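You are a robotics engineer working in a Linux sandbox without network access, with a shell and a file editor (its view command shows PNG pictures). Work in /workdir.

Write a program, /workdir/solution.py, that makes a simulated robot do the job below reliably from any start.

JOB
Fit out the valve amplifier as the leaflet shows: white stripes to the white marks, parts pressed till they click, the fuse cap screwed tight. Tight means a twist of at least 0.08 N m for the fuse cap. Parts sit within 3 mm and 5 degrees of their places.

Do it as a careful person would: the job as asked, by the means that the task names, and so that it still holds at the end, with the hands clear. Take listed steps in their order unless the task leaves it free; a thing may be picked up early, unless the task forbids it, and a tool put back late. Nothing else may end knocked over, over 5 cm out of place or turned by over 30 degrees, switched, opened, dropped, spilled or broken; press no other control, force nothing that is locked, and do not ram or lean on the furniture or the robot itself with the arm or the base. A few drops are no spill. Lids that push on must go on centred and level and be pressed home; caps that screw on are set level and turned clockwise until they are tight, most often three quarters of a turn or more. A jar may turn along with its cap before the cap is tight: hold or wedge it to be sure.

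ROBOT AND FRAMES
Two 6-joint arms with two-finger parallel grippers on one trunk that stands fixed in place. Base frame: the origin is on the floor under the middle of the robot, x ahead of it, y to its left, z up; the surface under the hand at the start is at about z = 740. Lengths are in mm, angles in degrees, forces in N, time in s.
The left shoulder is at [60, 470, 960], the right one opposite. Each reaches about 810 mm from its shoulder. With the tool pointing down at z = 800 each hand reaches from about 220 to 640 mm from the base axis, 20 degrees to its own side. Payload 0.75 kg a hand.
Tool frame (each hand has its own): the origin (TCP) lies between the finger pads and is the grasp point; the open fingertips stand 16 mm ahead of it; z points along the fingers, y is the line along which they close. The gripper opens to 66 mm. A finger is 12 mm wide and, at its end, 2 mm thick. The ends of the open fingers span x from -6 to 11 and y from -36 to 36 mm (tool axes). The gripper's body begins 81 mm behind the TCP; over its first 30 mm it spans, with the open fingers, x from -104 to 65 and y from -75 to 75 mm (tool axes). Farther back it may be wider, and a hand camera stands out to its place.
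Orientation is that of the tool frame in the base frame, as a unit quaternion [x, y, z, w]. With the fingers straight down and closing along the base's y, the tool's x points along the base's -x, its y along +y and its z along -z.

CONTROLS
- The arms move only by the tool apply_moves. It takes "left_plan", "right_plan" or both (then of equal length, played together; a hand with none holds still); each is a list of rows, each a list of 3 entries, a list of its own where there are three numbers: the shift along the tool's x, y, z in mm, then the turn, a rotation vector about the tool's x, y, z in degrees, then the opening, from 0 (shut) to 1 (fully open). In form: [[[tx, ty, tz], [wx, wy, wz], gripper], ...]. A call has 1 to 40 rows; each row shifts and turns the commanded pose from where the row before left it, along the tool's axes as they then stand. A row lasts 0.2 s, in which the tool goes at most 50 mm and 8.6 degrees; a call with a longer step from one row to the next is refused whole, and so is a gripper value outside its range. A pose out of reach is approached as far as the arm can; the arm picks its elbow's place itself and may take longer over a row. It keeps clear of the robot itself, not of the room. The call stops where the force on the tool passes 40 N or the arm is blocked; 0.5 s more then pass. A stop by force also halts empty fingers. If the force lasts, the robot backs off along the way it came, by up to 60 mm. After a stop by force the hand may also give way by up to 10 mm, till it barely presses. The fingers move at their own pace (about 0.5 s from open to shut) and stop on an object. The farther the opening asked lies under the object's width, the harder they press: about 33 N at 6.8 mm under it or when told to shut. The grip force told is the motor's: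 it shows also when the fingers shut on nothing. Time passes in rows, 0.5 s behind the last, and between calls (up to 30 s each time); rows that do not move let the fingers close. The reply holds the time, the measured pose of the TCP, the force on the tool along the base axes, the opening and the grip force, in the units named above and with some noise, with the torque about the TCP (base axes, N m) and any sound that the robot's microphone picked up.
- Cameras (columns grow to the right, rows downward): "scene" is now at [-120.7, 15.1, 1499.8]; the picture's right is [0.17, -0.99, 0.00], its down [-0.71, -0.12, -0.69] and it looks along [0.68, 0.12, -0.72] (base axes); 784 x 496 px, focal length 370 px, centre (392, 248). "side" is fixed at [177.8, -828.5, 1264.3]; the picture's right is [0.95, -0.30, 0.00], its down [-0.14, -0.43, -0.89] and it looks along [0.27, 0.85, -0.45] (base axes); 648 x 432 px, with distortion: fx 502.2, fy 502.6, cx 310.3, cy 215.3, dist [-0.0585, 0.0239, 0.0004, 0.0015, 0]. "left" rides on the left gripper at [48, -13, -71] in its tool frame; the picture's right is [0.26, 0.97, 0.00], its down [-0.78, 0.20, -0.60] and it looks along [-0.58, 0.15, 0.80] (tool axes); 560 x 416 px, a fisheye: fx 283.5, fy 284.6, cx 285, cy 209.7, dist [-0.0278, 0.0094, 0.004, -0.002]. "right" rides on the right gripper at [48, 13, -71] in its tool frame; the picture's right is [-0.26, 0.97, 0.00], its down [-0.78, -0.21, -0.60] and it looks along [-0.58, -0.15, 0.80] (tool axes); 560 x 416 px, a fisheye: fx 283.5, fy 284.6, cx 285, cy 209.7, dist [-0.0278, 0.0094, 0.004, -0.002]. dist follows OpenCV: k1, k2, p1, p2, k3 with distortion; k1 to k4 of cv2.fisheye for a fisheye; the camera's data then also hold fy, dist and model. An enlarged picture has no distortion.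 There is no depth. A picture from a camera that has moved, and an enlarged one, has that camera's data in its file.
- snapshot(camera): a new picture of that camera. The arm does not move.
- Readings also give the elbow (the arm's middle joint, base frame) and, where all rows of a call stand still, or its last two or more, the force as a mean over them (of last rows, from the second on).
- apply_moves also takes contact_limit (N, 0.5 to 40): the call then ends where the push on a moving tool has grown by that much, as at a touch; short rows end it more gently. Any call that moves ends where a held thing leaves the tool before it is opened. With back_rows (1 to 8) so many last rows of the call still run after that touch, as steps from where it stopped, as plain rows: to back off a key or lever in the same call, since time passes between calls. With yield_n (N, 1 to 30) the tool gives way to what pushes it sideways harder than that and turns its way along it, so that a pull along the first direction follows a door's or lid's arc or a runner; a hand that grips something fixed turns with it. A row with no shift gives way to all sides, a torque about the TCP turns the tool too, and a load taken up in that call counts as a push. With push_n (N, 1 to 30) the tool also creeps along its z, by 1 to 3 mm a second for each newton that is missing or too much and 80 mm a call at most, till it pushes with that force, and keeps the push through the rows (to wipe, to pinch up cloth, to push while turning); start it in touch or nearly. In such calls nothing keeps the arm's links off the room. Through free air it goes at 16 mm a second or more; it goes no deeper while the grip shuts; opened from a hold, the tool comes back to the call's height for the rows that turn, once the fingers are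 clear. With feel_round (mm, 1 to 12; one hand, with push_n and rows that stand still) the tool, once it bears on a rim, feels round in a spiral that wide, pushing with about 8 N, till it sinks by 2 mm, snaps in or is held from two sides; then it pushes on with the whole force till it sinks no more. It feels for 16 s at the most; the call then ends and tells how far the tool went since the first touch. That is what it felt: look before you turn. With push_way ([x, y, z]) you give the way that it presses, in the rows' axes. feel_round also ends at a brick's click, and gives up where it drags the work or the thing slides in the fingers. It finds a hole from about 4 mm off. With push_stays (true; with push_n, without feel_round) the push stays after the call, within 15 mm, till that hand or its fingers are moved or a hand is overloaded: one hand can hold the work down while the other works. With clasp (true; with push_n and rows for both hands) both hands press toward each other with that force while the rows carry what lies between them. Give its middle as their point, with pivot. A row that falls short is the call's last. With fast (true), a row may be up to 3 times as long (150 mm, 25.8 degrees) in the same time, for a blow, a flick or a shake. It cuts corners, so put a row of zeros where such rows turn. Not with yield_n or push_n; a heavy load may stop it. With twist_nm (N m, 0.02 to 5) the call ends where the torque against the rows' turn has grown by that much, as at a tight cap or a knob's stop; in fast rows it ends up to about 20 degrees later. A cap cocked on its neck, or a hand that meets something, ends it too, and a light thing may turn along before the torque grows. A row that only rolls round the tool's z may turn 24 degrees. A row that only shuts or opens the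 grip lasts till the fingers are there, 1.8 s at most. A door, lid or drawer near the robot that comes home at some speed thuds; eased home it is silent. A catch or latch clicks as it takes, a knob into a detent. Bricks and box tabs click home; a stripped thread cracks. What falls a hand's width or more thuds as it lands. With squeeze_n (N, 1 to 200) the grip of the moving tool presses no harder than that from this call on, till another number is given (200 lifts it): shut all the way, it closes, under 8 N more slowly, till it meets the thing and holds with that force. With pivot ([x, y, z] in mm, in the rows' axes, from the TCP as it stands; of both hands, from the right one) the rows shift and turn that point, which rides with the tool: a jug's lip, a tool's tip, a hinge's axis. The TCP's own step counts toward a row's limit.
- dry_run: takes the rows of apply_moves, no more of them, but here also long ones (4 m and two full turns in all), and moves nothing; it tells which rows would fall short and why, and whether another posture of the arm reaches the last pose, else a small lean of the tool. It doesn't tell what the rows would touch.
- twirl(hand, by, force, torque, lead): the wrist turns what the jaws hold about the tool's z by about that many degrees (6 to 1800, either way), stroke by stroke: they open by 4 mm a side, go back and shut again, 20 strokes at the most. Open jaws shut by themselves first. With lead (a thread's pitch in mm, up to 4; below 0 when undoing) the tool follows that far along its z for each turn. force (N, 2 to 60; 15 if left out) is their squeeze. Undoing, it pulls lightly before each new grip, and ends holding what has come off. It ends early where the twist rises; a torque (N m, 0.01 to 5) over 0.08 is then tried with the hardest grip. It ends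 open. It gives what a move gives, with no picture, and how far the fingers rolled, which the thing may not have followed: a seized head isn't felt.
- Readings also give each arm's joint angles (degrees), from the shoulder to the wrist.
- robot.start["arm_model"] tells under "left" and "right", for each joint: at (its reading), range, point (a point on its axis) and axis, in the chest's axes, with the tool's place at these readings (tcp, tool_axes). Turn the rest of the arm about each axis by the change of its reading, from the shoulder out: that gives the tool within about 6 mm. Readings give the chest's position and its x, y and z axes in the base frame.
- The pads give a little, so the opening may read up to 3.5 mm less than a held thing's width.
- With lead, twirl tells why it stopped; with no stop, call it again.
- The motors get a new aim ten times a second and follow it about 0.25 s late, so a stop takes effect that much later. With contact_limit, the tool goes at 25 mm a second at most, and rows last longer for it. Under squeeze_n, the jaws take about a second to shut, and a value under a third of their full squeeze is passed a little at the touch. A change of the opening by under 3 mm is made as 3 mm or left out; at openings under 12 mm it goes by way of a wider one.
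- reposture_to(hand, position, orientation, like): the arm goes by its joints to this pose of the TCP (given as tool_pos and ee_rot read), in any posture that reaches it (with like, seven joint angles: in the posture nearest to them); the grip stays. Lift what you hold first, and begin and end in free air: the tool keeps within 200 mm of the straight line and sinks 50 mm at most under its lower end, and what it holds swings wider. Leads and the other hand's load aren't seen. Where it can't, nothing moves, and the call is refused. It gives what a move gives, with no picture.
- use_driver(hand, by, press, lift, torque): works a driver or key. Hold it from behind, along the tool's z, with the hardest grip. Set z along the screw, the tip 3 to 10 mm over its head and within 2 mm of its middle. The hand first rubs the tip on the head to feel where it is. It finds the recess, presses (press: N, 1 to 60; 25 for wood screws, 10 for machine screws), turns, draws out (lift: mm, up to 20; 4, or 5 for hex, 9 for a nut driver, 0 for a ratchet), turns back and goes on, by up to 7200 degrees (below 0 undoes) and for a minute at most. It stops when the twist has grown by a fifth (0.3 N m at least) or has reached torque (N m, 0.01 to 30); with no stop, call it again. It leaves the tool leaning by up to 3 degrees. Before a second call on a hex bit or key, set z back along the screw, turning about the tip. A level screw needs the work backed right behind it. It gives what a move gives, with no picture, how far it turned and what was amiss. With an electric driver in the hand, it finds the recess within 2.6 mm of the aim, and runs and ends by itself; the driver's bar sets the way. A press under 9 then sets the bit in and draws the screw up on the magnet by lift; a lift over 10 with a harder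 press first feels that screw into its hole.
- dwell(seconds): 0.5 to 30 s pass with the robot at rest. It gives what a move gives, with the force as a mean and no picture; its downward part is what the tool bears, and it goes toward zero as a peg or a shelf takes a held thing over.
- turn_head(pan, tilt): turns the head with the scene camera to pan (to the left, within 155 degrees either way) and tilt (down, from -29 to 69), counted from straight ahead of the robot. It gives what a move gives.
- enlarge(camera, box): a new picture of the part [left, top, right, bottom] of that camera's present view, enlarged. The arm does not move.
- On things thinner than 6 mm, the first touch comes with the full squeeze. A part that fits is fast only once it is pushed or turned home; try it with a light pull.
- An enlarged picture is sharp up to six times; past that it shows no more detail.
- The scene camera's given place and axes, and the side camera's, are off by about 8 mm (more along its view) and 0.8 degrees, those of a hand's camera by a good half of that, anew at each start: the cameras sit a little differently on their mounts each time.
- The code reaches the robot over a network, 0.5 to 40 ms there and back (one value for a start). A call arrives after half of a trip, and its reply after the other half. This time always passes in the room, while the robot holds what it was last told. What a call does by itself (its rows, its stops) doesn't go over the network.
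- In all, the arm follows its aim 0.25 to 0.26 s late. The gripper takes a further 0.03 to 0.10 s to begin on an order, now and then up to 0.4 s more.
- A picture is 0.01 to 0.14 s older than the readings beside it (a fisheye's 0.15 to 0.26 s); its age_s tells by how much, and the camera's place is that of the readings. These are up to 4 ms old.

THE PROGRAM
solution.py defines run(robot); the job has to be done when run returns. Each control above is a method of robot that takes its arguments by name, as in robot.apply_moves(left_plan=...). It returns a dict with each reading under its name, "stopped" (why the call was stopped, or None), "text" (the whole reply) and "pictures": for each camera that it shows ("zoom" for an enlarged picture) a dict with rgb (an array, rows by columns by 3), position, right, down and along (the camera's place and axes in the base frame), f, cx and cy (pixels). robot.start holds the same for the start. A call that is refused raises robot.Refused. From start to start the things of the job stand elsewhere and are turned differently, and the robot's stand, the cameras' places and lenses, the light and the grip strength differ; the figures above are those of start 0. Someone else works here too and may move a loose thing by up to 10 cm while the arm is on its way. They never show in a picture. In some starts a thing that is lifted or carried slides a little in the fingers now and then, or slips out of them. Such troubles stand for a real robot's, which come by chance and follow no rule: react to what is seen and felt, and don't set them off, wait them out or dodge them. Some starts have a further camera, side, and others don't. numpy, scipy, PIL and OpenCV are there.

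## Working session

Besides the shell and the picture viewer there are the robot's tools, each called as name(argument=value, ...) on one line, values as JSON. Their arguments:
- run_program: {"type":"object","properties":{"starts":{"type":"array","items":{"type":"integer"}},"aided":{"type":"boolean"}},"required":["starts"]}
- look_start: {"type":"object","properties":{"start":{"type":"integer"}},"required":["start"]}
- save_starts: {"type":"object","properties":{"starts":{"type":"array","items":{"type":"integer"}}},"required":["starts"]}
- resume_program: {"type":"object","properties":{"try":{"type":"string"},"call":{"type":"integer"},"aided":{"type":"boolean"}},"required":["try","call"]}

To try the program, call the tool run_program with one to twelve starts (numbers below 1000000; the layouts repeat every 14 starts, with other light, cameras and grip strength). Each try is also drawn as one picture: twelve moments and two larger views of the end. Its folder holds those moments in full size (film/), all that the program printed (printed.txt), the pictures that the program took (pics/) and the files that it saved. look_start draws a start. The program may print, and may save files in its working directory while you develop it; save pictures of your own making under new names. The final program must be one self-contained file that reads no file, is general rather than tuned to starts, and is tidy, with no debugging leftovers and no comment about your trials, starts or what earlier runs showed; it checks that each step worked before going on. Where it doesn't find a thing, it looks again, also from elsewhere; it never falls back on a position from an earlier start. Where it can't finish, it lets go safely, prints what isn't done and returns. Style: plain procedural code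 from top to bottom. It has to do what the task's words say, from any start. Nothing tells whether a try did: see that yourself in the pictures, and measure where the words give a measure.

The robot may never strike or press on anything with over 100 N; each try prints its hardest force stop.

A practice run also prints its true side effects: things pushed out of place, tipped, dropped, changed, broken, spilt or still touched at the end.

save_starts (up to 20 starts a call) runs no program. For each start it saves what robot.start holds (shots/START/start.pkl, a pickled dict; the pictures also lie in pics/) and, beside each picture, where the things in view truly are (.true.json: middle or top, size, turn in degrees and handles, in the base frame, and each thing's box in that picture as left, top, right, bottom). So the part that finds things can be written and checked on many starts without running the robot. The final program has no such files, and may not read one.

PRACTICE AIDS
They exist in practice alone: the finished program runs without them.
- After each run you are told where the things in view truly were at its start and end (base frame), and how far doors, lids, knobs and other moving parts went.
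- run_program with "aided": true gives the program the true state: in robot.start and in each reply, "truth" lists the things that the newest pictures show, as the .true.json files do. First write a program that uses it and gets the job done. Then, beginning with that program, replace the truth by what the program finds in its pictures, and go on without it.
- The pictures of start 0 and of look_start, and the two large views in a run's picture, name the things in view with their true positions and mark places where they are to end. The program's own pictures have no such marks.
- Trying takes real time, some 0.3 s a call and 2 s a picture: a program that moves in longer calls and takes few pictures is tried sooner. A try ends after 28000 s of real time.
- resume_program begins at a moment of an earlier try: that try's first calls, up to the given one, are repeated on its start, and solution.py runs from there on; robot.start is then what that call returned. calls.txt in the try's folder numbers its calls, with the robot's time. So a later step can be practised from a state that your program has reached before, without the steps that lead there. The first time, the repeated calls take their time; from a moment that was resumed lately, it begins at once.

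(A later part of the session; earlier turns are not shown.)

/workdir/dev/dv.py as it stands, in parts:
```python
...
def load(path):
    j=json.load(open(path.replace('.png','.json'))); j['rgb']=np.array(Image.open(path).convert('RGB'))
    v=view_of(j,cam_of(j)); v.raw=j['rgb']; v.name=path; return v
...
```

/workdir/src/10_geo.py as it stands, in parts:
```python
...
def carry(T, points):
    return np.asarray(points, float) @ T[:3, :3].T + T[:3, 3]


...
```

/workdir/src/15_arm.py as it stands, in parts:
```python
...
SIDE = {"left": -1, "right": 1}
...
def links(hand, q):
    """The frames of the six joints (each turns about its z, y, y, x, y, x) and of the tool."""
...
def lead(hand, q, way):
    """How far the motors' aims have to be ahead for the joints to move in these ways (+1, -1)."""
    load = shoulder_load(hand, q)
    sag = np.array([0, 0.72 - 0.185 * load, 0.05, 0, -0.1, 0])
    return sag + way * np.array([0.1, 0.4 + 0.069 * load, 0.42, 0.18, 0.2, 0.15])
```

```bash
cd /workdir; cat src/20_fit.py src/30_models.py src/35_hand.py
```

```text
# ---------------------------------------------------------------------------------------------
# Fitting outline models to pictures
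# An outline is an array of rows: point (3), tangent (3), a vector towards the brighter side (3;
# zero where either side may be brighter) and a weight.
# ---------------------------------------------------------------------------------------------
def view_of(picture, camera):
    """A picture without distortion, made ready for fitting; camera is its pose."""
    rgb = cv2.GaussianBlur(np.asarray(picture["rgb"], np.float32), (0, 0), 0.9)
    light = np.log(rgb + 20)
    slopes = [cv2.Sobel(light, cv2.CV_32F, dx, 1 - dx, scale=1 / 8) for dx in (1, 0)]
    grain = np.percentile(np.abs(slopes[0]), 40)
    return Record(rgb=rgb, slopes=slopes, camera=camera, f=picture["f"], size=np.array(rgb.shape[1::-1]),
                  centre=np.array([picture["cx"], picture["cy"]]) - 0.5, faint=0.012 + 4 * grain,
                  maps={}, covers=[])


def project(view, points):
    q = carry(inv(view.camera), points)
    return view.f * q[..., :2] / np.maximum(q[..., 2:], 1) + view.centre


def sight(view, pixel):
    pixel = np.asarray(pixel, float)
    flat = (pixel - view.centre) / view.f
    return unit(np.concatenate([flat, np.ones(flat.shape[:-1] + (1,))], -1)) @ view.camera[:3, :3].T


def on_level(view, pixel, z):
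    ray = sight(view, pixel)
    return view.camera[:3, 3] + ray * ((z - view.camera[2, 3]) / ray[..., 2:])


def inside(view, pixels, border=3):
    return ((pixels >= border) & (pixels < view.size - border)).all(-1)


def sample(image, pixels):
    pixels = np.asarray(pixels, np.float32)
    grid = pixels.reshape(len(pixels), -1, 2)
    values = cv2.remap(image, grid, None, cv2.INTER_LINEAR, borderMode=cv2.BORDER_REPLICATE)
    return values.reshape(pixels.shape[:-1] + image.shape[2:])


def line_edge(a, b, bright=(0, 0, 0), weight=1., step=3.):
    a, b = np.asarray(a, float), np.asarray(b, float)
    count = max(1, round(norm(b - a) / step))
    rows = np.tile(np.r_[a, unit(b - a), bright, weight], (count, 1))
    rows[:, :3] += np.outer((np.arange(count) + 0.5) / count, b - a)
    return rows


def round_edge(centre, radius, outside=0, upward=0, weight=1., step=3.):
    """A level circle; outside and upward (1, 0 or -1) tell which side of it is brighter."""
    count = max(8, round(2 * np.pi * radius / step))
    out = ring_points(1, 0, count)
    return np.column_stack([centre + radius * out, np.cross(Z, out), outside * out + upward * Z,
                            np.full(count, weight)])


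def flank_edges(eye, centre, low, high, outside=0, weight=1., step=3.):
    """The two outlines of an upright cone's flank between low and high, each (radius, z)."""
    (r0, z0), (r1, z1) = low, high
    to_eye = eye - [centre[0], centre[1], z0]
    share = (r0 + to_eye[2] * (r1 - r0) / (z1 - z0)) / max(norm(to_eye[:2]), 1e-6)
    if abs(share) >= 0.98:
        return np.zeros((0, 10))
    rows = []
    for side in (-1, 1):
        a = heading(to_eye) + side * np.degrees(np.arccos(share))
        out = np.array([cos(a), sin(a), 0])
        rows.append(line_edge(np.r_[centre[:2], z0] + r0 * out, np.r_[centre[:2], z1] + r1 * out,
                              outside * out, weight, step))
    return np.vstack(rows)


def trace(view, outline, T, twists):
    """The outline's visible points in the picture, with their normals and how the twists move them."""
    eye = view.camera[:3, 3]
    rows = outline(carry(inv(T), eye))
    points = carry(T, rows[:, :3])
    pixels = project(view, points)
    seen = inside(view, pixels) & ((points - eye) @ view.camera[:3, 2] > 15)
    seen[seen] = ~hidden(points[seen], eye, view.covers, 0.8)
    rows, points, pixels = rows[seen], points[seen], pixels[seen]
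    tangent = project(view, points + 0.1 * rows[:, 3:6] @ T[:3, :3].T) - pixels
    normal = unit(tangent) @ [[0, 1], [-1, 0]]
    side = ((project(view, points + 0.1 * rows[:, 6:9] @ T[:3, :3].T) - pixels) * normal).sum(1)
    signed = np.abs(side) > 1e-3
    normal[signed & (side < 0)] *= -1
    moved = points + 0.01 * (twists[:, None, :3] + np.cross(twists[:, None, 3:], points))
    flow = (project(view, moved) - pixels) / 0.01
    squeezed = norm(tangent, axis=1) * norm(points - eye, axis=1) / (0.1 * view.f)
    return Record(pixels=pixels, normal=normal, signed=signed, flow=flow, rows=rows,
                  weight=rows[:, 9] * np.clip(squeezed, 0.1, 1))


def edge_strength(view, across, lengthwise, signed):
    """0 to 1: how clearly the colour steps across an edge, given the slopes across and along it."""
    step = np.where(signed, 1.4 * across @ np.float32([0.25, 0.55, 0.2]), norm(across, axis=-1) / 1.6)
    step = np.maximum(step - 0.6 * norm(lengthwise, axis=-1), 0)
    return step, step ** 2 / (step ** 2 + view.faint ** 2)


def edge_maps(view, cell):
    """Edge strength in cells of so many pixels, for 12 signed and 6 unsigned directions."""
    if cell not in view.maps:
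        if "fine" not in view.maps:
            gx, gy = view.slopes
            luminance = np.float32([0.25, 0.55, 0.2]) * 1.4
            view.maps["fine"] = fine = [None] * 18
            for k in range(6):
                c, s = np.float32(cos(30 * k)), np.float32(sin(30 * k))
                across, lengthwise = gx * c + gy * s, gy * c - gx * s
                spoil = 0.45 * np.sqrt(cv2.transform(lengthwise ** 2, np.ones((1, 3))))
                step = cv2.transform(across, luminance[None])
                colour = np.sqrt(cv2.transform(across ** 2, np.ones((1, 3)))) / 1.6
                for index, value in ((k, step), (k + 6, -step), (k + 12, colour)):
                    value = np.maximum(value - spoil, 0) ** 2
                    fine[index] = value / (value + np.float32(view.faint ** 2))
        maps = []
        for fine in view.maps["fine"]:
            near = cv2.dilate(cv2.blur(fine, (2, 2)), np.ones((cell + 1, cell + 1), np.uint8))
            near = cv2.blur(near, (cell + 1, cell + 1))[cell // 2::cell, cell // 2::cell]
            maps.append(np.pad(near - 0.6 * cv2.blur(near, (9, 9)), 1))
        view.maps[cell] = np.array(maps)
    return view.maps[cell]


def rough_scores(view, traced, offsets, cell):
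    """How well the traced outline lies on edges for each row of offsets (amounts of its twists)."""
    maps = edge_maps(view, cell)
    direction = np.round(atan2(traced.normal[:, 1], traced.normal[:, 0]) / 30).astype(int)
    layer = np.where(traced.signed, direction % 12, 12 + direction % 6)
    pixels = traced.pixels + np.tensordot(offsets, traced.flow, 1)
    cells = np.clip((pixels / cell + 1).astype(int), 0, np.array(maps.shape[:0:-1]) - 1)
    return maps[layer, cells[..., 1], cells[..., 0]] @ traced.weight


def rough_guesses(views, outline, T, twists, count):
    """The likeliest poses on a grid over the twists' range, as amounts of the twists."""
    traces = [trace(view, outline, T, twists) for view in views]
    flow = np.concatenate([t.flow.reshape(len(twists), -1) for t in traces], 1)
    if flow.shape[1] < 20:
        return [np.zeros(len(twists))]
    modes, spans, _ = np.linalg.svd(flow / np.sqrt(flow.shape[1] / 2), full_matrices=False)
    for cell in (3, 4, 6, 8, 12, 16, 24):
        steps = np.floor(2.6 * spans / cell + 0.3).astype(int)
        if np.prod(2. * steps + 1) < 20000:
            break
    grid = np.array(list(itertools.product(*[np.arange(-n, n + 1) for n in steps])))
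    offsets = grid * cell / np.maximum(spans, 1e-6) @ modes.T
    near = norm(offsets, axis=1) < 3.2
    grid, offsets = grid[near], offsets[near]
    total = sum(t.weight.sum() for t in traces)
    score = sum(rough_scores(v, t, offsets, cell) for v, t in zip(views, traces)) / total
    score -= 0.004 * (offsets ** 2).sum(1)
    guesses = []
    for _ in range(count):
        best = score.argmax()
        if score[best] > -9:
            guesses.append((offsets[best], cell))
        score[np.abs(grid - grid[best]).max(1) <= 1] = -10
    return guesses


def edge_candidates(view, traced, reach):
    """For each point, the offsets along its normal of the four clearest edges, and their strengths."""
    n = traced.normal[:, None, None]
    t = n @ [[0, 1], [-1, 0]]
    offsets = np.arange(-reach - 1, reach + 2.)
    pixels = traced.pixels[:, None, None] + offsets[:, None, None] * n + np.array([-1.5, 0, 1.5])[:, None] * t
    gx, gy = (sample(slope, pixels).mean(2) for slope in view.slopes)
    step, strength = edge_strength(view, gx * n[..., 0] + gy * n[..., 1], gx * t[..., 0] + gy * t[..., 1],
                                   traced.signed[:, None])
    left, middle, right = step[:, :-2], step[:, 1:-1], step[:, 2:]
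    peak = np.where((middle > left) & (middle >= right), strength[:, 1:-1], 0)
    exact = offsets[1:-1] + np.clip(0.5 * (right - left) / np.maximum(2 * middle - left - right, 1e-9), -0.5, 0.5)
    order = np.argsort(-peak * (1 - 0.3 * np.abs(exact) / reach), axis=1)[:, :4]
    return np.take_along_axis(exact, order, 1), np.take_along_axis(peak, order, 1)


def settle(views, outline, T0, twists, amounts, blur, sharp):
    """Pull the outline onto the nearest edges, ever more narrowly."""
    found = Record(pose=screw(amounts @ twists) @ T0, score=0., support=0., amounts=amounts,
                   spread=np.eye(len(twists)))
    for width in [w for w in (8, 5, 3, 2) if sharp < w <= blur] + [sharp, sharp]:
        traces = [(v, trace(v, outline, found.pose, twists)) for v in views]
        traces = [(v, t) for v, t in traces if len(t.weight)]
        if sum(len(t.weight) for _, t in traces) < 8:
            return found
        candidates = [edge_candidates(v, t, int(2.5 * width + 2)) for v, t in traces]
        offset, strength = (np.vstack([c[i] for c in candidates]) for i in (0, 1))
        slope = np.vstack([np.einsum("kni,ni->nk", t.flow, t.normal) for _, t in traces])
        weight = np.concatenate([t.weight for _, t in traces])
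        change = np.zeros(len(twists))
        for _ in range(4):
            belief = strength * np.exp(-0.5 * ((offset - (slope @ change)[:, None]) / width) ** 2)
            share = belief / (belief.sum(1, keepdims=True) + 0.15) * weight[:, None] / (3 * width ** 2)
            information = (slope.T * share.sum(1)) @ slope + np.eye(len(twists))
            change = np.linalg.solve(information, slope.T @ (share * offset).sum(1) - found.amounts)
        amounts = found.amounts + change
        support = belief.max(1) @ weight
        found = Record(pose=screw(amounts @ twists) @ T0, score=support / weight.sum(), support=support,
                       amounts=amounts, spread=np.linalg.inv(information))
    return found


def fit(views, outline, T, twists, tries=3, sharp=1.2):
    """The pose near T, within the twists' range, at which the outline best matches the pictures."""
    starts = [(np.zeros(len(twists)), 3)]
    if tries:
        starts += [g for g in rough_guesses(views, outline, T, twists, tries) if isinstance(g, tuple)]
    results = [settle(views, outline, T, twists, amounts, max(cell, 3), sharp) for amounts, cell in starts]
    return max(results, key=lambda r: r.support * (1 - 0.006 * r.amounts @ r.amounts))


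# ---------------------------------------------------------------------------------------------
# The chassis. Its frame: the middle of the red deck, x to the right and y to the back as the
# leaflet shows it, z up.
# ---------------------------------------------------------------------------------------------
TABLE, MAT, DECK = 740., 748., 785.
LARGE_PINS = np.array([(0, -6.5), (8, 0), (-8, 0), (0, 9.5)])
SMALL_PINS = 0.7 * LARGE_PINS
SOCKETS = [(-105, -18, 14, 12.7, SMALL_PINS), (105, -18, 14, 12.7, SMALL_PINS), (-40, -12, 17, 17, LARGE_PINS),
           (40, -12, 17, 17, LARGE_PINS), (-30, 60, 17, 17, LARGE_PINS)]     # x, y, radius, height, holes
CLAMPS = [(25, 62), (73, 62)]
SHAFTS = [(-75, -70), (0, -70), (75, -70)]
FUSE_HOLDER = (118, 62)
TRANSFORMER = (-105, 52)
LETTERS = [(-46.9, [-87.35, -5.6, 0.15, 4.5, 7.05, 12.45, 15.1, 58.2, 62.55, 69.75, 76.25, 83.5, 89.5],
            [(-87, -84), (-72, -70), (-66, -64), (-12, -9), (15, 19), (56, 66), (70, 79), (89, 94)],
            [(-87, -84), (-72, -70), (-66, -64), (-12, -9), (-6, -2), (15, 19), (70, 79), (83, 94)]),
           (41.7, [106.75, 112.5, 116.85, 125.8], [(106, 111), (125, 130)], [(113, 116), (125, 130)])]
CHASSIS_SOLIDS = ([block((-140, 140), (-98, 98), (-45, 0)), block((-130, -80), (22, 82), (0, 40)),
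                   block((-123, -87), (30, 74), (40, 52)), drum(9, 0, 20, FUSE_HOLDER)]
                  + [block((s * 140, s * 152), (-100, 100), (-45, 4)) for s in (-1, 1)]
                  + [drum(r, 0, h, (x, y)) for x, y, r, h, _ in SOCKETS]
                  + [drum(3.2, 0, 16, c) for c in SHAFTS] + [drum(19, 0, 12, c) for c in CLAMPS])


def deck_edges():
    rows = []
    for x, y, radius, height, holes in SOCKETS:
        rows.append(round_edge((x, y, height), radius, -1))
        rows += [round_edge((x + a, y + b, height), 1.6 + radius / 20, 1, weight=0.6) for a, b in holes[:3]]
    marks = [(x, y - 22, 1.3) for x, y, *_ in SOCKETS] + [(x, y - 22, 0.85) for x, y in SHAFTS]
    for x, y, half in marks:
        for s in (-1, 1):
            rows.append(line_edge((x + s * half, y - 3, 0), (x + s * half, y + 3, 0), -s * X, 1.5, 1.5))
            rows.append(line_edge((x - 0.4, y + s * 3.6, 0), (x + 0.4, y + s * 3.6, 0), -s * Y, 1.5, 0.4))
    for y, stems, tops, bottoms in LETTERS:
        rows += [line_edge((x + s * 0.72, y - 1.5, 0), (x + s * 0.72, y + 2.5, 0), -s * X, 0.5, 2)
                 for x in stems for s in (-1, 1)]
        rows += [line_edge((a, y + s * 3.35, 0), (b, y + s * 3.35, 0), -s * Y, 1, 2)
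                 for s, spans in ((1, tops), (-1, bottoms)) for a, b in spans]
    rows += [round_edge((x, y, 12), radius, weight=0.6) for x, y in CLAMPS for radius in (16.1, 18.9)]
    rows += [round_edge((x, y, 16), 2.2, weight=0.5) for x, y in SHAFTS]
    for s in (-1, 1):
        rows.append(line_edge((-138, s * 97.8, -0.2), (138, s * 97.8, -0.2), weight=0.5, step=5))
        rows.append(line_edge((s * 139.9, -95, 0), (s * 139.9, 95, 0), -s * X, 0.4, 5))
        rows.append(line_edge((-105 + s * 25.1, 24, 0), (-105 + s * 25.1, 80, 0), s * X, 0.7))
        rows.append(line_edge((-128, 52 + s * 30.1, 0), (-82, 52 + s * 30.1, 0), s * Y, 0.7))
    return np.vstack(rows)


DECK_EDGES = deck_edges()


def chassis_outline(eye):
    rows = [DECK_EDGES, round_edge((*FUSE_HOLDER, 20), 8.9, weight=0.6, step=2),
            round_edge((*FUSE_HOLDER, 0), 9.05, 1, step=2), flank_edges(eye, FUSE_HOLDER, (9, 1), (9, 19), 1, step=2)]
    rows += [flank_edges(eye, (x, y), (r, 3), (r, h), -1, 0.6) for x, y, r, h, _ in SOCKETS[2:]]
    rows = np.vstack(rows)
    return rows[~hidden(rows[:, :3], eye, CHASSIS_SOLIDS[:-2])]



# ---------------------------------------------------------------------------------------------
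# The hand, in the tool frame
# ---------------------------------------------------------------------------------------------
MOUNT = {"left": turned([-31.14, -23.95, 72.41], [48, -12.7, -71]),
         "right": turned([-25.69, -33.34, 100.74], [48, 12.7, -71])}
FINGER = np.array([(16.5, -1, 9, 0, 1.5), (0, -6.8, 12.5, 1.5, 7), (-26, -16, 18, 4, 17.5),
                   (-42, -22, 25, 4, 26), (-72, -26, 26, 3, 26)])           # z, x from, x to, y from, y to
PAD_X = 3.5
PALM = {hand: [block((-24, 24), (-75, 75), (-96, -72)), block((-28, 25), (-21, 21), (-135, -96)),
               block((-108, -28), (-23, 23), (-138, -96)), drum(35, -200, -135),
               block((40, 66), (SIDE[hand] * 13 - 13, SIDE[hand] * 13 + 13), (-90, -64))] for hand in HANDS}
FINGER_SOLIDS = {s: hull([(x, s * y, row[0]) for row in FINGER for x in row[1:3] for y in row[3:]]) for s in (-1, 1)}


def finger_solids(width):
    return [placed(shift(y=s * width / 2), [solid])[0] for s, solid in FINGER_SOLIDS.items()]


def finger_edges(width):
    """The fingers' outlines as the hand's own camera sees them."""
    rows = []
    for s in (-1, 1):
        edges = [((9.45, 1.5, 14), (14.6, 11, -10), (0, 1, 1), 1)]
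        if width > 18:
            edges += [((-1.9, 0.16, 14), (-15.85, 3.9, -26), (-1, -0.3, 0), 1),
                      ((-1, 0.25, 16.1), (7, -0.45, 17.2), (0, -1, 1), 2)]
        for a, b, bright, weight in edges:
            a, b = (np.array([a, b]) + [0, width / 2, 0]) * [1, s, 1]
            rows.append(line_edge(a, b, np.multiply(bright, [1, s, 1]), weight, 1.5))
    return np.vstack(rows)
```

```bash
cd /workdir; cat src/40_move.py src/45_look.py
```

```text
# ---------------------------------------------------------------------------------------------
# Moving. Joint angles and poses are true ones (readings plus the calibrated offsets); the
# motors' aims run ahead of them by what friction, sag and a wanted push take up.
# ---------------------------------------------------------------------------------------------
state = Record()
arms = {}


class Trouble(Exception):
    """A step did not work."""


def note(reply):
    """Keep what a reply tells about the arms."""
    state.reading = reply
    state.heard += [line for line in reply["text"].splitlines() if line.startswith("sound")]
    for hand, arm in arms.items():
        q = np.delete(np.array(reply[hand + "_joint angles"], float), 2)
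        miss = reply[hand + "_tool_pos"] - forward(hand, q)[:3, 3]
        slopes = np.radians(1000 * jacobian(hand, q)[:, :3])
        arm.motors = q + slopes @ np.linalg.solve(slopes.T @ slopes + 4 * np.eye(3), miss)
        arm.width = reply[hand + "_gripper_width"]
    return reply


def true_joints(hand, motors, offsets):
    load = shoulder_load(hand, motors)
    return motors + offsets[:6] + [0, offsets[6] * (load - 6), 0, 0, 0, 0]


def joints(hand):
    return true_joints(hand, arms[hand].motors, arms[hand].offsets)


def tool(hand):
    return forward(hand, joints(hand))


def reset_aim(hand):
    """Set the motors' aim, which a stop leaves unknown, to where the arm stands."""
    arm = arms[hand]
    arm.aim, arm.way = forward(hand, arm.motors + lead(hand, arm.motors, 0)), np.zeros(6)
    note(state.robot.reposture_to(hand=hand, position=arm.aim[:3, 3].tolist(),
                                  orientation=Rotation.from_matrix(arm.aim[:3, :3]).as_quat().tolist(),
                                  like=np.insert(arm.motors, 2, 0).tolist()))


def rows_to(arm, aim):
    """Rows from the arm's present aim to a new one, rounded as the robot rounds them."""
    start, rows = arm.aim, []
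    step = inv(start) @ aim
    count = int(max(norm(step[:3, 3]) / 49, norm(turn_of(step)) / 8.5)) + 1
    for i in range(count):
        step = inv(arm.aim) @ between(start, aim, (i + 1) / count)
        slide, turn = np.round(step[:3, 3], 1), np.round(turn_of(step), 2)
        arm.aim = arm.aim @ turned(turn, slide)
        rows.append([slide.tolist(), turn.tolist(), arm.opening / OPENING])
    return rows


def rows_along(hand, path, pushes=None):
    """Rows that take the joints along the path; pushes (rows of N m) are for the motors to add."""
    arm, rows = arms[hand], []
    last = joints(hand)
    for i, q in enumerate(path):
        arm.way = np.where(np.abs(q - last) > 0.02, np.sign(q - last), arm.way)
        motors = 2 * q - true_joints(hand, q, arm.offsets)
        motors += lead(hand, motors, arm.way) + arm.trim[(arm.way > 0).astype(int), range(6)]
        if pushes is not None:
            motors += pushes[i] / STIFFNESS
        rows += rows_to(arm, forward(hand, np.clip(motors, LOWEST + 1, HIGHEST - 1)))
        last = q
    return rows


def play(plans, rest=1, **options):
    """Send the hands' rows, with so many rows of rest behind them."""
    length = max(len(rows) for rows in plans.values()) + rest
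    for hand, rows in plans.items():
        rows += [[[0, 0, 0], [0, 0, 0], arms[hand].opening / OPENING]] * (length - len(rows))
    for first in range(0, length, 40):
        reply = note(state.robot.apply_moves(**{hand + "_plan": rows[first:first + 40]
                                                for hand, rows in plans.items()}, **options))
        if reply["stopped"]:
            for hand in plans:
                reset_aim(hand)
            raise Trouble(f"a move was stopped ({reply['stopped']})")


def follow(paths, rest=1):
    """Move through free air along the hands' paths, and learn from where the joints come to rest."""
    before = {hand: joints(hand) for hand in paths}
    play({hand: rows_along(hand, path) for hand, path in paths.items()}, rest)
    for hand, path in paths.items():
        arm, short = arms[hand], path[-1] - joints(hand)
        moved = np.abs(path[-1] - before[hand]) > 0.03
        if rest and np.abs(short).max() < 2.5:
            arm.trim *= 1 if np.abs(path[-1] - before[hand]).max() < 15 else 0.6
            arm.trim[(arm.way > 0).astype(int), range(6)] += 0.5 * short * moved
            arm.trim = np.clip(arm.trim, -0.8, 0.8)


def paced(hand, corners, speed=40., spin=7.5):
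    """Joint angles, one a row, along straight pieces in joint space, easing off at the end."""
    fine = np.vstack([np.linspace(a, b, int(np.abs(b - a).max() / 3) + 2)[:-1]
                      for a, b in zip(corners, corners[1:])] + [corners[-1]])
    poses = [forward(hand, q) for q in fine]
    steps = [inv(a) @ b for a, b in zip(poses, poses[1:])]
    rows = np.cumsum([0] + [max(norm(s[:3, 3]) / speed, norm(turn_of(s)) / spin, 1e-6) for s in steps])
    marks = np.linspace(0, rows[-1], int(rows[-1]) + 2)[1:]
    if rows[-1] > 2:
        marks = np.r_[0.4, np.linspace(0.4, rows[-1] - 0.3, int(rows[-1]) + 1)[1:], rows[-1]]
    return np.column_stack([np.interp(marks, rows, fine[:, j]) for j in range(6)])


def line(hand, A, B, near, step=8.):
    """Joint angles along the straight way of the tool from A to B, or None where it is out of reach."""
    count = int(max(norm(B[:3, 3] - A[:3, 3]) / step, norm(turn_of(inv(A) @ B)) / 6)) + 1
    path = []
    for i in range(count):
        q = inverse(hand, between(A, B, (i + 1) / count), near)
        if q is None or np.abs(q - near).max() > 45:
            return None
        path.append(q)
        near = q
    return path


def straight(hand, T, step=12., rest=1):
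    """Move the tool straight to T, by so many millimetres a row."""
    path = line(hand, tool(hand), T, joints(hand), step)
    if path is None:
        raise Trouble("a place is out of reach")
    follow({hand: path}, rest)


def settle_at(hand, T, point=(0, 0, 0), within=0.8, tries=5):
    """Correct the tool's pose till a point of it is that near its place."""
    for _ in range(tries):
        now = tool(hand)
        if norm(carry(now, point) - carry(T, point)) < within and norm(turn_of(inv(now) @ T)) < 1:
            break
        straight(hand, T)


def grip(hand, opening, **options):
    arms[hand].opening = float(np.clip(opening, 0, OPENING))
    play({hand: []}, 1, **options)
    return arms[hand].width


# ---------------------------------------------------------------------------------------------
# Looking, and calibrating the arms and cameras on the chassis and the fingers
# ---------------------------------------------------------------------------------------------
def told_pose(picture):
    u, _, vt = np.linalg.svd(np.column_stack([picture["right"], picture["down"], picture["along"]]))
    return frame(picture["position"], u @ vt)


def camera_pose(camera):
    return state.head if camera == "scene" else tool(camera) @ arms[camera].mount


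def hand_solids(hand, T, width):
    return placed(T, PALM[hand] + finger_solids(width))


def look(camera, points):
    """An enlarged picture that takes in the points."""
    lens = state.lenses[camera]
    q = carry(inv(camera_pose(camera)), points)
    if camera == "scene":
        flat = q[:, :2] / np.maximum(q[:, 2:], 1)
    else:
        off_axis = np.arctan2(norm(q[:, :2], axis=1), q[:, 2])[:, None]
        flat = unit(q[:, :2]) * off_axis * (1 + lens["dist"][0] * off_axis ** 2)
    size = np.array(lens["rgb"].shape[1::-1])
    pixels = np.clip(flat * lens["f"] + [lens["cx"], lens["cy"]], 0, size)
    shape = size if camera == "scene" else np.array([400, 400])
    half = shape / 2 * np.clip((np.ptp(pixels, axis=0) / shape).max(), 1 / 6, 1)
    middle = np.clip((pixels.min(0) + pixels.max(0)) / 2, half, size - half)
    box = np.round(np.r_[middle - half, middle + half]).astype(int).tolist()
    view = view_of(state.robot.enlarge(camera=camera, box=box)["pictures"]["zoom"], camera_pose(camera))
    for hand, arm in arms.items():
        solids = hand_solids(hand, tool(hand), arm.width)
        view.covers += solids[-2:] if hand == camera else solids + forearm_solids(hand, joints(hand))
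    return view


def forearm_solids(hand, q):
    frames = links(hand, q)
    return placed(frames[2] @ ry(90), [FOREARM_SOLID]) + placed(frames[1], [UPPER_ARM_SOLID])


FOREARM_SOLID, UPPER_ARM_SOLID = drum(38, -30, FOREARM + 30), drum(45, 0, UPPER_ARM)


def ball(centre, radius):
    return centre + radius * np.vstack([np.eye(3), -np.eye(3)])


def camera_sighting(view, outline, T, slide, swing, tries):
    """The camera's pose in the frame of a known thing that is about at T, with weights for it."""
    scale = np.array([slide] * 3 + [swing] * 3)
    found = fit([view], outline, T, freedom(view.camera, scale[:3], scale[3:]), tries)
    again = fit([view], outline, found.pose, freedom(view.camera, 3 * scale[:3], 3 * scale[3:]), 0)
    doubt = again.spread * np.outer(3 * scale, 3 * scale) + np.diag([0.3] * 3 + [0.08] * 3) ** 2
    return Record(camera=inv(again.pose) @ view.camera, score=again.score, support=again.support,
                  weights=np.linalg.cholesky(np.linalg.inv(doubt)).T)


def solve_calibration():
    """The joints' offsets, the cameras' mounts and the chassis' place that agree best with the sightings."""
    spread = np.r_[np.tile([1.2, 1, 1, 3, 2.5, 2.5, 0.06, 3.5, 3.5, 6, 0.45, 0.45, 0.45], 2), 30, 30, 5]

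    def unpack(x):
        x = x * spread
        mounts = {hand: MOUNT[hand] @ turned(x[13 * i + 10:13 * i + 13], x[13 * i + 7:13 * i + 10])
                  for i, hand in enumerate(HANDS)}
        return dict(zip(HANDS, (x[:7], x[13:20]))), mounts, state.first_chassis @ turned([0, 0, x[28]], [*x[26:28], 0])

    def misfit(x):
        offsets, mounts, chassis = unpack(x)
        rows = [x]
        for hand, motors, seen in state.sightings:
            camera = mounts[hand]
            if motors is not None:
                camera = inv(chassis) @ forward(hand, true_joints(hand, motors, offsets[hand])) @ camera
            miss = inv(seen.camera) @ camera
            rows.append(seen.weights @ np.r_[miss[:3, 3], turn_of(miss)])
        return np.concatenate(rows)

    result = least_squares(misfit, state.calibration, loss="soft_l1", f_scale=2, ftol=1e-4)
    state.calibration = result.x
    offsets, mounts, world.chassis = unpack(result.x)
    for hand, arm in arms.items():
        arm.offsets, arm.mount = offsets[hand], mounts[hand]
    return norm(result.fun[len(spread):].reshape(-1, 6), axis=1)
```

```bash
cd /workdir; cat dev/x0.py dev/x1.py dev/all.py dev/dv.py; cat /tmp/l1.py
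```

```text
import pickle,time,os,sys
from PIL import Image
np.set_printoptions(precision=2, suppress=True, linewidth=200)
def d6(T): return np.r_[T[:3,3],turn_of(T)]
world=Record()
LOG=[]
def begin(robot):
    state.robot,state.heard=robot,[]
    state.lenses=robot.start['pictures']
    for h in HANDS:
        arms[h]=Record(offsets=np.zeros(7),mount=MOUNT[h],trim=np.zeros((2,6)),way=np.zeros(6),opening=OPENING)
    note(robot.start)
    for h in HANDS: reset_aim(h)
    state.sightings,state.calibration=[],np.zeros(29)
def aimed(h,p,tilt=0,roll=0,az=None,side=0):
    if az is None: az=heading(np.array(p)-SHOULDER[h])
    return shift(*p)@rz(az)@ry(-tilt)@rx(side)@DOWN@rz(roll)
def post(h,T):
    return next((q for q in postures(h,T) if q[4]>10),None)
def jgo(h,T,rest=2):
    q=post(h,T); follow({h:paced(h,[joints(h),q])},rest); say(h,T)
def say(h,T,tag=''):
    r=state.reading; e=tool(h)
    print(tag,h,T[:3,3],'err',e[:3,3]-T[:3,3],turn_of(e@inv(T)),'F',r[h+'_wrist_force'],'w',r[h+'_gripper_width'],'t',r['time'],r['stopped'] or '')
_follow=follow
def follow(paths,rest=1):
    b={h:(joints(h),arms[h].trim.copy()) for h in paths}; _follow(paths,rest)
    for h in paths: LOG.append((h,b[h][0],paths[h][-1],joints(h),arms[h].way.copy(),b[h][1],rest))
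def save(): pickle.dump(LOG,open('log.pkl','wb'))
def park():
    follow({h:paced(h,[joints(h),post(h,aimed(h,[300,-SIDE[h]*400,1030]))]) for h in HANDS})
def find_chassis(view):
    r,g,b=view.rgb.transpose(2,0,1)
    red=((r>1.7*g)&(r>1.7*b)&(r>70)&(g<1.35*b+8)).astype(np.uint8)
    n,lab,st,_=cv2.connectedComponentsWithStats(cv2.morphologyEx(red,cv2.MORPH_OPEN,np.ones((3,3))))
    px=np.argwhere(lab==1+st[1:,4].argmax())[:,::-1]
    (x,y),(w,l),a=cv2.minAreaRect(on_level(view,px,DECK)[:,:2].astype(np.float32))
    res=[]
    for k in range(4):
        T=shift(x+15,y,DECK)@rz(a+90*k); res.append(fit([view],chassis_outline,T,freedom(T,(10,10,0),(0,0,2)),4,2))
    print([round(r.score,2) for r in res])
    r=max(res,key=lambda r:r.support)
    return r.pose
def calibrate():
    park(); note(state.robot.turn_head(pan=2,tilt=47))
    state.head=told_pose(state.robot.snapshot(camera='scene')['pictures']['scene'])
    sv=look('scene',np.array([(x,y,DECK) for x in (360,740) for y in (-150,250)]))
    state.first_chassis=world.chassis=find_chassis(sv); print('chassis',d6(world.chassis))
    for h in HANDS:
        for w in (66,30):
            grip(h,w); v=look(h,carry(tool(h),[(10,-48,16),(10,48,16),(-20,0,-20),(22,0,16)])); v.covers=[]
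            rows=finger_edges(arms[h].width)
            s=camera_sighting(v,lambda e:rows,tool(h),4.5,.4,8); print(h,'fingers',s.score,d6(inv(MOUNT[h])@s.camera))
            state.sightings.append((h,None,s)); solve_calibration()
        grip(h,66)
        for tilt,roll,side,far in ((25,0,0,170),(25,130,0,190),(50,20,25,190),(15,-130,0,190),(40,-30,-30,150)):
            c=world.chassis[:3,3]+[-30,-SIDE[h]*30,0]
            T=aimed(h,c,tilt,roll,None,side)@shift(-25,0,-far)
            while post(h,T) is None: T[:3,3]-=10*unit(T[:3,3]-SHOULDER[h])*[1,1,0]
            jgo(h,T); v=look(h,carry(world.chassis,CHASSIS_SOLIDS[0].points*[1,1,0]))
            s=camera_sighting(v,chassis_outline,world.chassis,8,2.5,6)
            if s.score>.45: state.sightings.append((h,arms[h].motors,s))
            print('  ',round(s.score,2),round(s.support),solve_calibration())
        park()
    for h in HANDS: print(h,arms[h].offsets,d6(inv(MOUNT[h])@arms[h].mount))
    s=camera_sighting(sv,chassis_outline,world.chassis,8,.7,4); old=state.head; state.head=world.chassis@s.camera
    print('chassis',d6(world.chassis),'head',s.score,d6(inv(old)@state.head))
PICS=[]
def keep(v,tag): PICS.append(dict(tag=tag,rgb=v.raw,camera=v.camera,f=v.f,cx=v.centre[0]+.5,cy=v.centre[1]+.5,covers=v.covers,tools={h:(tool(h),arms[h].width) for h in HANDS}))
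_vo=view_of
def view_of(p,c):
    v=_vo(p,c); v.raw=p['rgb']; return v
def run(robot):
    import builtins,io,contextlib
    buf=io.StringIO()
    with contextlib.redirect_stdout(buf):
        begin(robot)
        calibrate(); LOG.clear()
        truth=robot.snapshot(camera='scene')['truth']
        for xs in ((260,540),(510,810)):
            for ys in ((190,540),(-120,230),(-430,-80)):
                keep(look('scene',np.array([(x,y,760) for x in xs for y in ys])),('tile',xs,ys))
        rng=np.random.default_rng(int(truth[0]['centre'][0]))
        things=truth if isinstance(truth,list) else truth['things']
        for h in HANDS:
            for t in things:
                c=np.array(t['centre'])
                if 'chassis' in t['name'] or (c[1]>60)!=(h=='left'): continue
                roll=rng.uniform(-70,70)
                T=next((T for a in range(0,70,5) for T in [aimed(h,c,a,roll*(a<25))@shift(-12,0,-80)] if post(h,T) is not None),None)
                if T is None: continue
                T[2,3]=max(T[2,3],850)
                if post(h,T) is None: continue
                up=lambda T:next((q for z in (60,40,20,0) for q in [post(h,shift(z=z)@T)] if q is not None),joints(h))
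                for hh in HANDS: arms[hh].trim[:]=0
                follow({h:paced(h,[joints(h),up(tool(h)),up(T),post(h,T)])},2)
                keep(look(h,ball(c,max(t['size'])/2+25)),('part',h,t))
            follow({h:paced(h,[joints(h),up(tool(h))])}); park()
        def rnd(h):
            while 1:
                T=aimed(h,[rng.uniform(250,700),-SIDE[h]*rng.uniform(230,450),rng.uniform(920,1000)],rng.uniform(-20,70),rng.uniform(-160,160),None,rng.uniform(-40,40))
                q=post(h,T)
                if q is not None and abs(q[3])<120 and abs(links(h,q)[4][1,3])>200: return q
        LOG.clear()
        for i in range(4):
            for h in HANDS: arms[h].trim[:]=0
            follow({h:paced(h,[joints(h),rnd(h)]) for h in HANDS},2)
            for k in range(3):
                for h in HANDS: arms[h].trim[:]=0
                follow({h:paced(h,[joints(h),np.clip(joints(h)+rng.choice([-1,1],6)*rng.uniform(1,2,6),LOWEST+5,HIGHEST-5)],8,1) for h in HANDS},1)
        save()
        pickle.dump(dict(pics=PICS,truth=things,arms=arms,chassis=world.chassis,head=state.head,sightings=state.sightings),open('data.pkl','wb'))
    open('out.txt','w').write(buf.getvalue())
import glob as _g
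for _f in sorted(_g.glob('/workdir/src/*.py')): exec(compile(open(_f).read(),_f,'exec'))
exec(open('/workdir/dev/dv.py').read())
def rpose(h,r): return frame(r[h+'_tool_pos'], Rotation.from_quat(r[h+'_ee_rot']).as_matrix())
def rjoints(h,r): return np.delete(np.array(r[h+'_joint angles'],float),2)
def logview(e):
    v=view_of(e[3],cam_of(e[3])); v.raw=e[3]['rgb']; return v
import json, pickle, glob, os, time, sys
from PIL import Image
np.set_printoptions(precision=2, suppress=True, linewidth=200)
def cam_of(j): 
    C=np.array([j['right'],j['down'],j['along']]).T; u,_,vt=np.linalg.svd(C); return frame(j['position'],u@vt)
def load(path):
    j=json.load(open(path.replace('.png','.json'))); j['rgb']=np.array(Image.open(path).convert('RGB'))
    v=view_of(j,cam_of(j)); v.raw=j['rgb']; v.name=path; return v
def draw(view,items,scale=1,label=None):
    im=np.ascontiguousarray(getattr(view,'raw',view.rgb.astype(np.uint8)).copy())
    if scale!=1: im=cv2.resize(im,None,fx=scale,fy=scale,interpolation=cv2.INTER_CUBIC)
    for outline,T,col in items:
        t=trace(view,outline,T,np.zeros((1,6)))
        for p in (t.pixels+0.5)*scale-0.5: cv2.circle(im,(int(p[0]*16),int(p[1]*16)),int(14),col,-1,cv2.LINE_AA,4)
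    if label: cv2.putText(im,label,(4,14),0,0.45,(255,255,0),1,cv2.LINE_AA)
    return im
def sheet(ims,out,cols=3,w=None):
    if w: ims=[cv2.resize(i,(w,int(i.shape[0]*w/i.shape[1])),interpolation=cv2.INTER_AREA) for i in ims]
    H=max(i.shape[0] for i in ims);W=max(i.shape[1] for i in ims);cols=min(cols,len(ims))
    M=np.zeros((H*((len(ims)+cols-1)//cols),W*cols,3),np.uint8)
    for k,i in enumerate(ims): M[(k//cols)*H:(k//cols)*H+i.shape[0],(k%cols)*W:(k%cols)*W+i.shape[1]]=i
    Image.fromarray(M).save(out)
def d6(T): return np.r_[T[:3,3],turn_of(T)]
def unfish(path,f=298.8,c=(291.2,256.8),size=(560,560)):
    j=json.load(open(path.replace('.png','.json'))); rgb=np.array(Image.open(path).convert('RGB'))
    K=np.array([[j['f'],0,j['cx']-.5],[0,j['fy'],j['cy']-.5],[0,0,1]]); P=np.array([[f,0,c[0]-.5],[0,f,c[1]-.5],[0,0,1]])
    m=cv2.fisheye.initUndistortRectifyMap(K,np.array(j['dist'][:4]),np.eye(3),P,size,cv2.CV_32FC1)
    j.update(rgb=cv2.remap(rgb,*m,cv2.INTER_CUBIC,borderMode=cv2.BORDER_REPLICATE),f=f,cx=c[0],cy=c[1]); v=view_of(j,cam_of(j)); v.raw=j['rgb']; return v
def plot(series,w=460,h=230,title='',lim=None):
    im=np.full((h,w,3),255,np.uint8); cols=[(0,0,200),(200,0,0),(0,140,0),(180,120,0),(150,0,150),(0,140,140)]
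    xs=np.concatenate([s[0] for s in series]); ys=np.concatenate([s[1] for s in series])
    x0,x1=xs.min(),xs.max(); y0,y1=lim or (ys.min(),ys.max())
    f=lambda x,y:(int(30+(x-x0)/(x1-x0+1e-9)*(w-40)),int(h-10-(y-y0)/(y1-y0+1e-9)*(h-25)))
    st=10**np.floor(np.log10((y1-y0)/2+1e-9)); st*= 2 if (y1-y0)/st>10 else 1
    for y in np.arange(np.ceil(y0/st),np.floor(y1/st)+1)*st:
        cv2.line(im,f(x0,y),f(x1,y),(120,120,120) if abs(y)<1e-9 else (220,220,220)); cv2.putText(im,'%g'%round(y,3),(0,f(x0,y)[1]+3),0,.33,(0,0,0))
    for s,c in zip(series,cols*3):
        p=[f(x,y) for x,y in zip(*s[:2])]
        if len(s)<3: cv2.polylines(im,[np.array(p)],False,c,1,cv2.LINE_AA)
        for a in p: cv2.circle(im,a,1,c,-1)
    cv2.putText(im,title,(40,11),0,.4,(0,0,0)); return im
def fineq(h,r):
    q=rjoints(h,r); q0=q.copy()
    f=lambda q:np.r_[(forward(h,q)[:3,3]-r[h+'_tool_pos'])/.1,(links(h,q)[2][:3,3]-r[h+'_elbow'])/.15,(q-q0)/.04,turn_of(inv(rpose(h,r))@forward(h,q))/.06]
    J=np.array([(f(q+e*.01)-f(q))/.01 for e in np.eye(6)]).T
    return q-np.linalg.lstsq(J,f(q),rcond=None)[0]
exec(open('dev/all.py').read())
L=pickle.load(open(sys.argv[1]+'/log.pkl','rb'))
for h,b,t,q,way,trim,rest in L:
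    print(h[0],'d',np.round(t-b,1),'err',q-t,'trim',trim[(way>0).astype(int),range(6)],'g %.1f'%shoulder_load(h,q))
```

```bash
cd /workdir; cat > /tmp/l2.py <<'E'
exec(open('dev/all.py').read())
rows=[]
for d in sorted(glob.glob('runs/012_*')):
    for h,b,t,q,way,trim,rest in pickle.load(open(d+'/log.pkl','rb')):
        aim=t+lead(h,t,way)+trim[(way>0).astype(int),range(6)]
        fr=links(h,q)
        # gravity torque terms for each joint: unit weights at elbow, wrist, hand(100mm), hand offset x(-50)
        axes=np.array([F[:3,i] for F,i in zip(fr,(2,1,1,0,1,0))]); axes[[0,3,5]]*=SIDE[h]
        pts=[fr[2][:3,3],fr[4][:3,3],carry(fr[6],(0,0,-100)),carry(fr[6],(-100,0,-100))]
        lim=[1,3,5,5]
        G=np.array([[np.cross(p-fr[j][:3,3],-Z)@axes[j]/1000*(j<=l) for p,l in zip(pts,lim)] for j in range(6)])
        rows.append((q-aim,way,G,np.abs(t-b),rest,h,d))
print(len(rows))
for j in range(6):
  for big in (0,1):
    R=[r for r in rows if r[3][j]>0.8 and (r[4]==2)==big]
    e=np.array([r[0][j] for r in R]); w=np.array([r[1][j] for r in R]); G=np.array([r[2][j] for r in R])
    cols={0:[],1:[0,1,2],2:[1,2],3:[2,3],4:[2,3],5:[3]}[j]
    A=np.column_stack([np.ones(len(e)),w]+[G[:,c] for c in cols]+([w*np.abs(G[:,2])] if j in(1,2,3,4) else []))
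    x=least_squares(lambda x:A@x-e,np.zeros(A.shape[1]),loss='soft_l1',f_scale=.1).x
    print(j,big,len(e),np.round(x,2),'res',np.round(np.std(A@x-e),3),np.round(np.median(np.abs(A@x-e)),3))
E
python3 /tmp/l2.py; cat runs/012_start19/out.txt; tail -5 runs/012_start19/calls.txt
```

```text
224
0 0 168 [ 0.01 -0.12] res 0.13 0.066
0 1 55 [-0.04 -0.15] res 0.173 0.084
1 0 168 [-0.06 -0.03  0.52  1.29  1.02 -1.6 ] res 0.129 0.083
1 1 54 [ 0.32 -0.07  2.62  0.03  0.61 -1.39] res 0.193 0.069
2 0 168 [ 0.28 -0.46 -0.41  0.9   0.44] res 0.169 0.105
2 1 56 [-0.12 -0.29 -0.32  2.11 -0.15] res 0.238 0.11
3 0 168 [-0.01 -0.14  4.11  0.5  -0.49] res 0.313 0.145
3 1 54 [ 0.04 -0.15  7.16  0.47  0.61] res 0.359 0.112
4 0 168 [ 0.   -0.15  1.19  0.64 -0.81] res 0.169 0.11
4 1 53 [ 0.   -0.17  1.7   0.35  0.49] res 0.188 0.105
5 0 167 [ 0.01 -0.12  2.55] res 0.331 0.136
5 1 56 [-0.07 -0.13  2.99] res 0.393 0.197
[np.float64(0.24), np.float64(0.22), np.float64(0.64), np.float64(0.15)]
chassis [ 542.31   47.19  785.     -0.     -0.   -153.54]
left fingers 0.8403860143278137 [ 8.9  -4.19  4.43 -0.03  0.1  -0.52]
left fingers 0.833067985752026 [ 7.33 -3.85  4.37  0.14  1.01 -0.98]
 left [475.18 109.44 949.64] err [-1.09 -0.52 -9.94] [ 0.84  0.76 -0.26] F [-4.5, 4.7, 0.8] w 66.0 t 12.9 
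   0.9 598 [0.57 1.42 0.04]
 left [423.21 134.36 950.41] err [-0.81  1.28 -6.42] [ 0.45  0.42 -0.07] F [7.5, -7.1, -0.8] w 66.0 t 18.3 
   0.91 510 [0.58 1.59 0.38 0.35]
 left [362.3   95.   911.36] err [-0.66  2.05 -5.36] [0.59 0.22 0.04] F [-0.1, -0.4, 2.6] w 66.0 t 23.9 
   0.86 501 [0.97 1.6  1.27 1.34 1.55]
 left [471.16 143.54 964.37] err [-1.21  1.37 -6.  ] [ 0.42  0.59 -0.21] F [-4.0, 3.2, -0.6] w 66.0 t 29.9 
   0.91 448 [1.02 1.68 1.02 1.5  1.71 1.37]
 left [516.17 192.51 893.64] err [-2.95  0.4  -4.81] [0.69 0.7  0.15] F [-3.2, 0.3, 2.1] w 66.0 t 35.1 
   0.88 484 [1.52 1.88 1.23 1.48 2.21 1.38 2.5 ]
right fingers 0.848984767345449 [ 9.8  -3.88  3.24 -0.34 -0.77  0.77]
right fingers 0.8352160096597834 [10.35 -2.86  4.56  0.33 -1.3   1.24]
 right [474.73  -9.83 949.64] err [-6.12 -1.76 -8.75] [-0.65  0.77  0.56] F [-8.2, -9.9, -1.4] w 66.0 t 45.7 
   0.85 511 [1.54 1.88 1.22 1.49 2.15 1.39 2.53 1.71 2.73 0.15]
 right [454.03 -61.59 950.41] err [-0.29 -2.8  -5.41] [-0.73  0.67 -0.12] F [10.0, 10.2, -0.4] w 66.0 t 51.5 
   0.85 470 [1.54 1.88 1.22 1.49 2.14 1.39 2.53 1.35 2.89 0.3  0.45]
 right [ 492.01 -122.36  911.36] err [ -2.36  -2.11 -10.56] [-0.82  0.93  0.01] F [1.6, 0.8, 2.7] w 66.0 t 57.3 
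   0.82 434 [1.63 1.92 1.2  1.53 1.8  1.43 2.73 1.28 2.92 0.6  0.55 0.54]
 right [446.32 -13.32 964.37] err [ 0.49 -0.71 -3.78] [-0.67  0.13  0.15] F [-10.5, -13.1, -3.9] w 66.0 t 63.4 
   0.83 512 [1.63 1.92 1.2  1.53 1.78 1.44 2.75 1.18 2.99 0.63 0.5  0.54 0.44]
 right [397.9   32.51 893.64] err [-0.18 -2.8  -6.43] [-0.6   0.44  0.12] F [4.9, 14.9, -2.7] w 66.0 t 68.9 
   0.8 425 [1.67 1.94 1.19 1.56 1.65 1.46 2.86 1.06 3.05 0.78 0.65 0.57 0.73 1.91]
left [ 0.72  0.62 -0.41 -2.66  0.84 -1.22 -0.05] [ 8.4  -4.33  4.89 -0.1   0.21 -0.59]
right [-0.21  0.53 -0.39  0.45  0.59  4.26 -0.  ] [ 9.64 -3.76  3.51 -0.22 -0.73  0.78]
chassis [ 533.82   51.6   785.     -0.     -0.   -153.05] head 0.8953092301525247 [ -6.72  10.5  -25.58   0.27   0.14  -0.44]
91 169.1 s apply_moves
92 176.0 s apply_moves
93 177.6 s apply_moves
94 179.9 s apply_moves
95 181.4 s apply_moves
```

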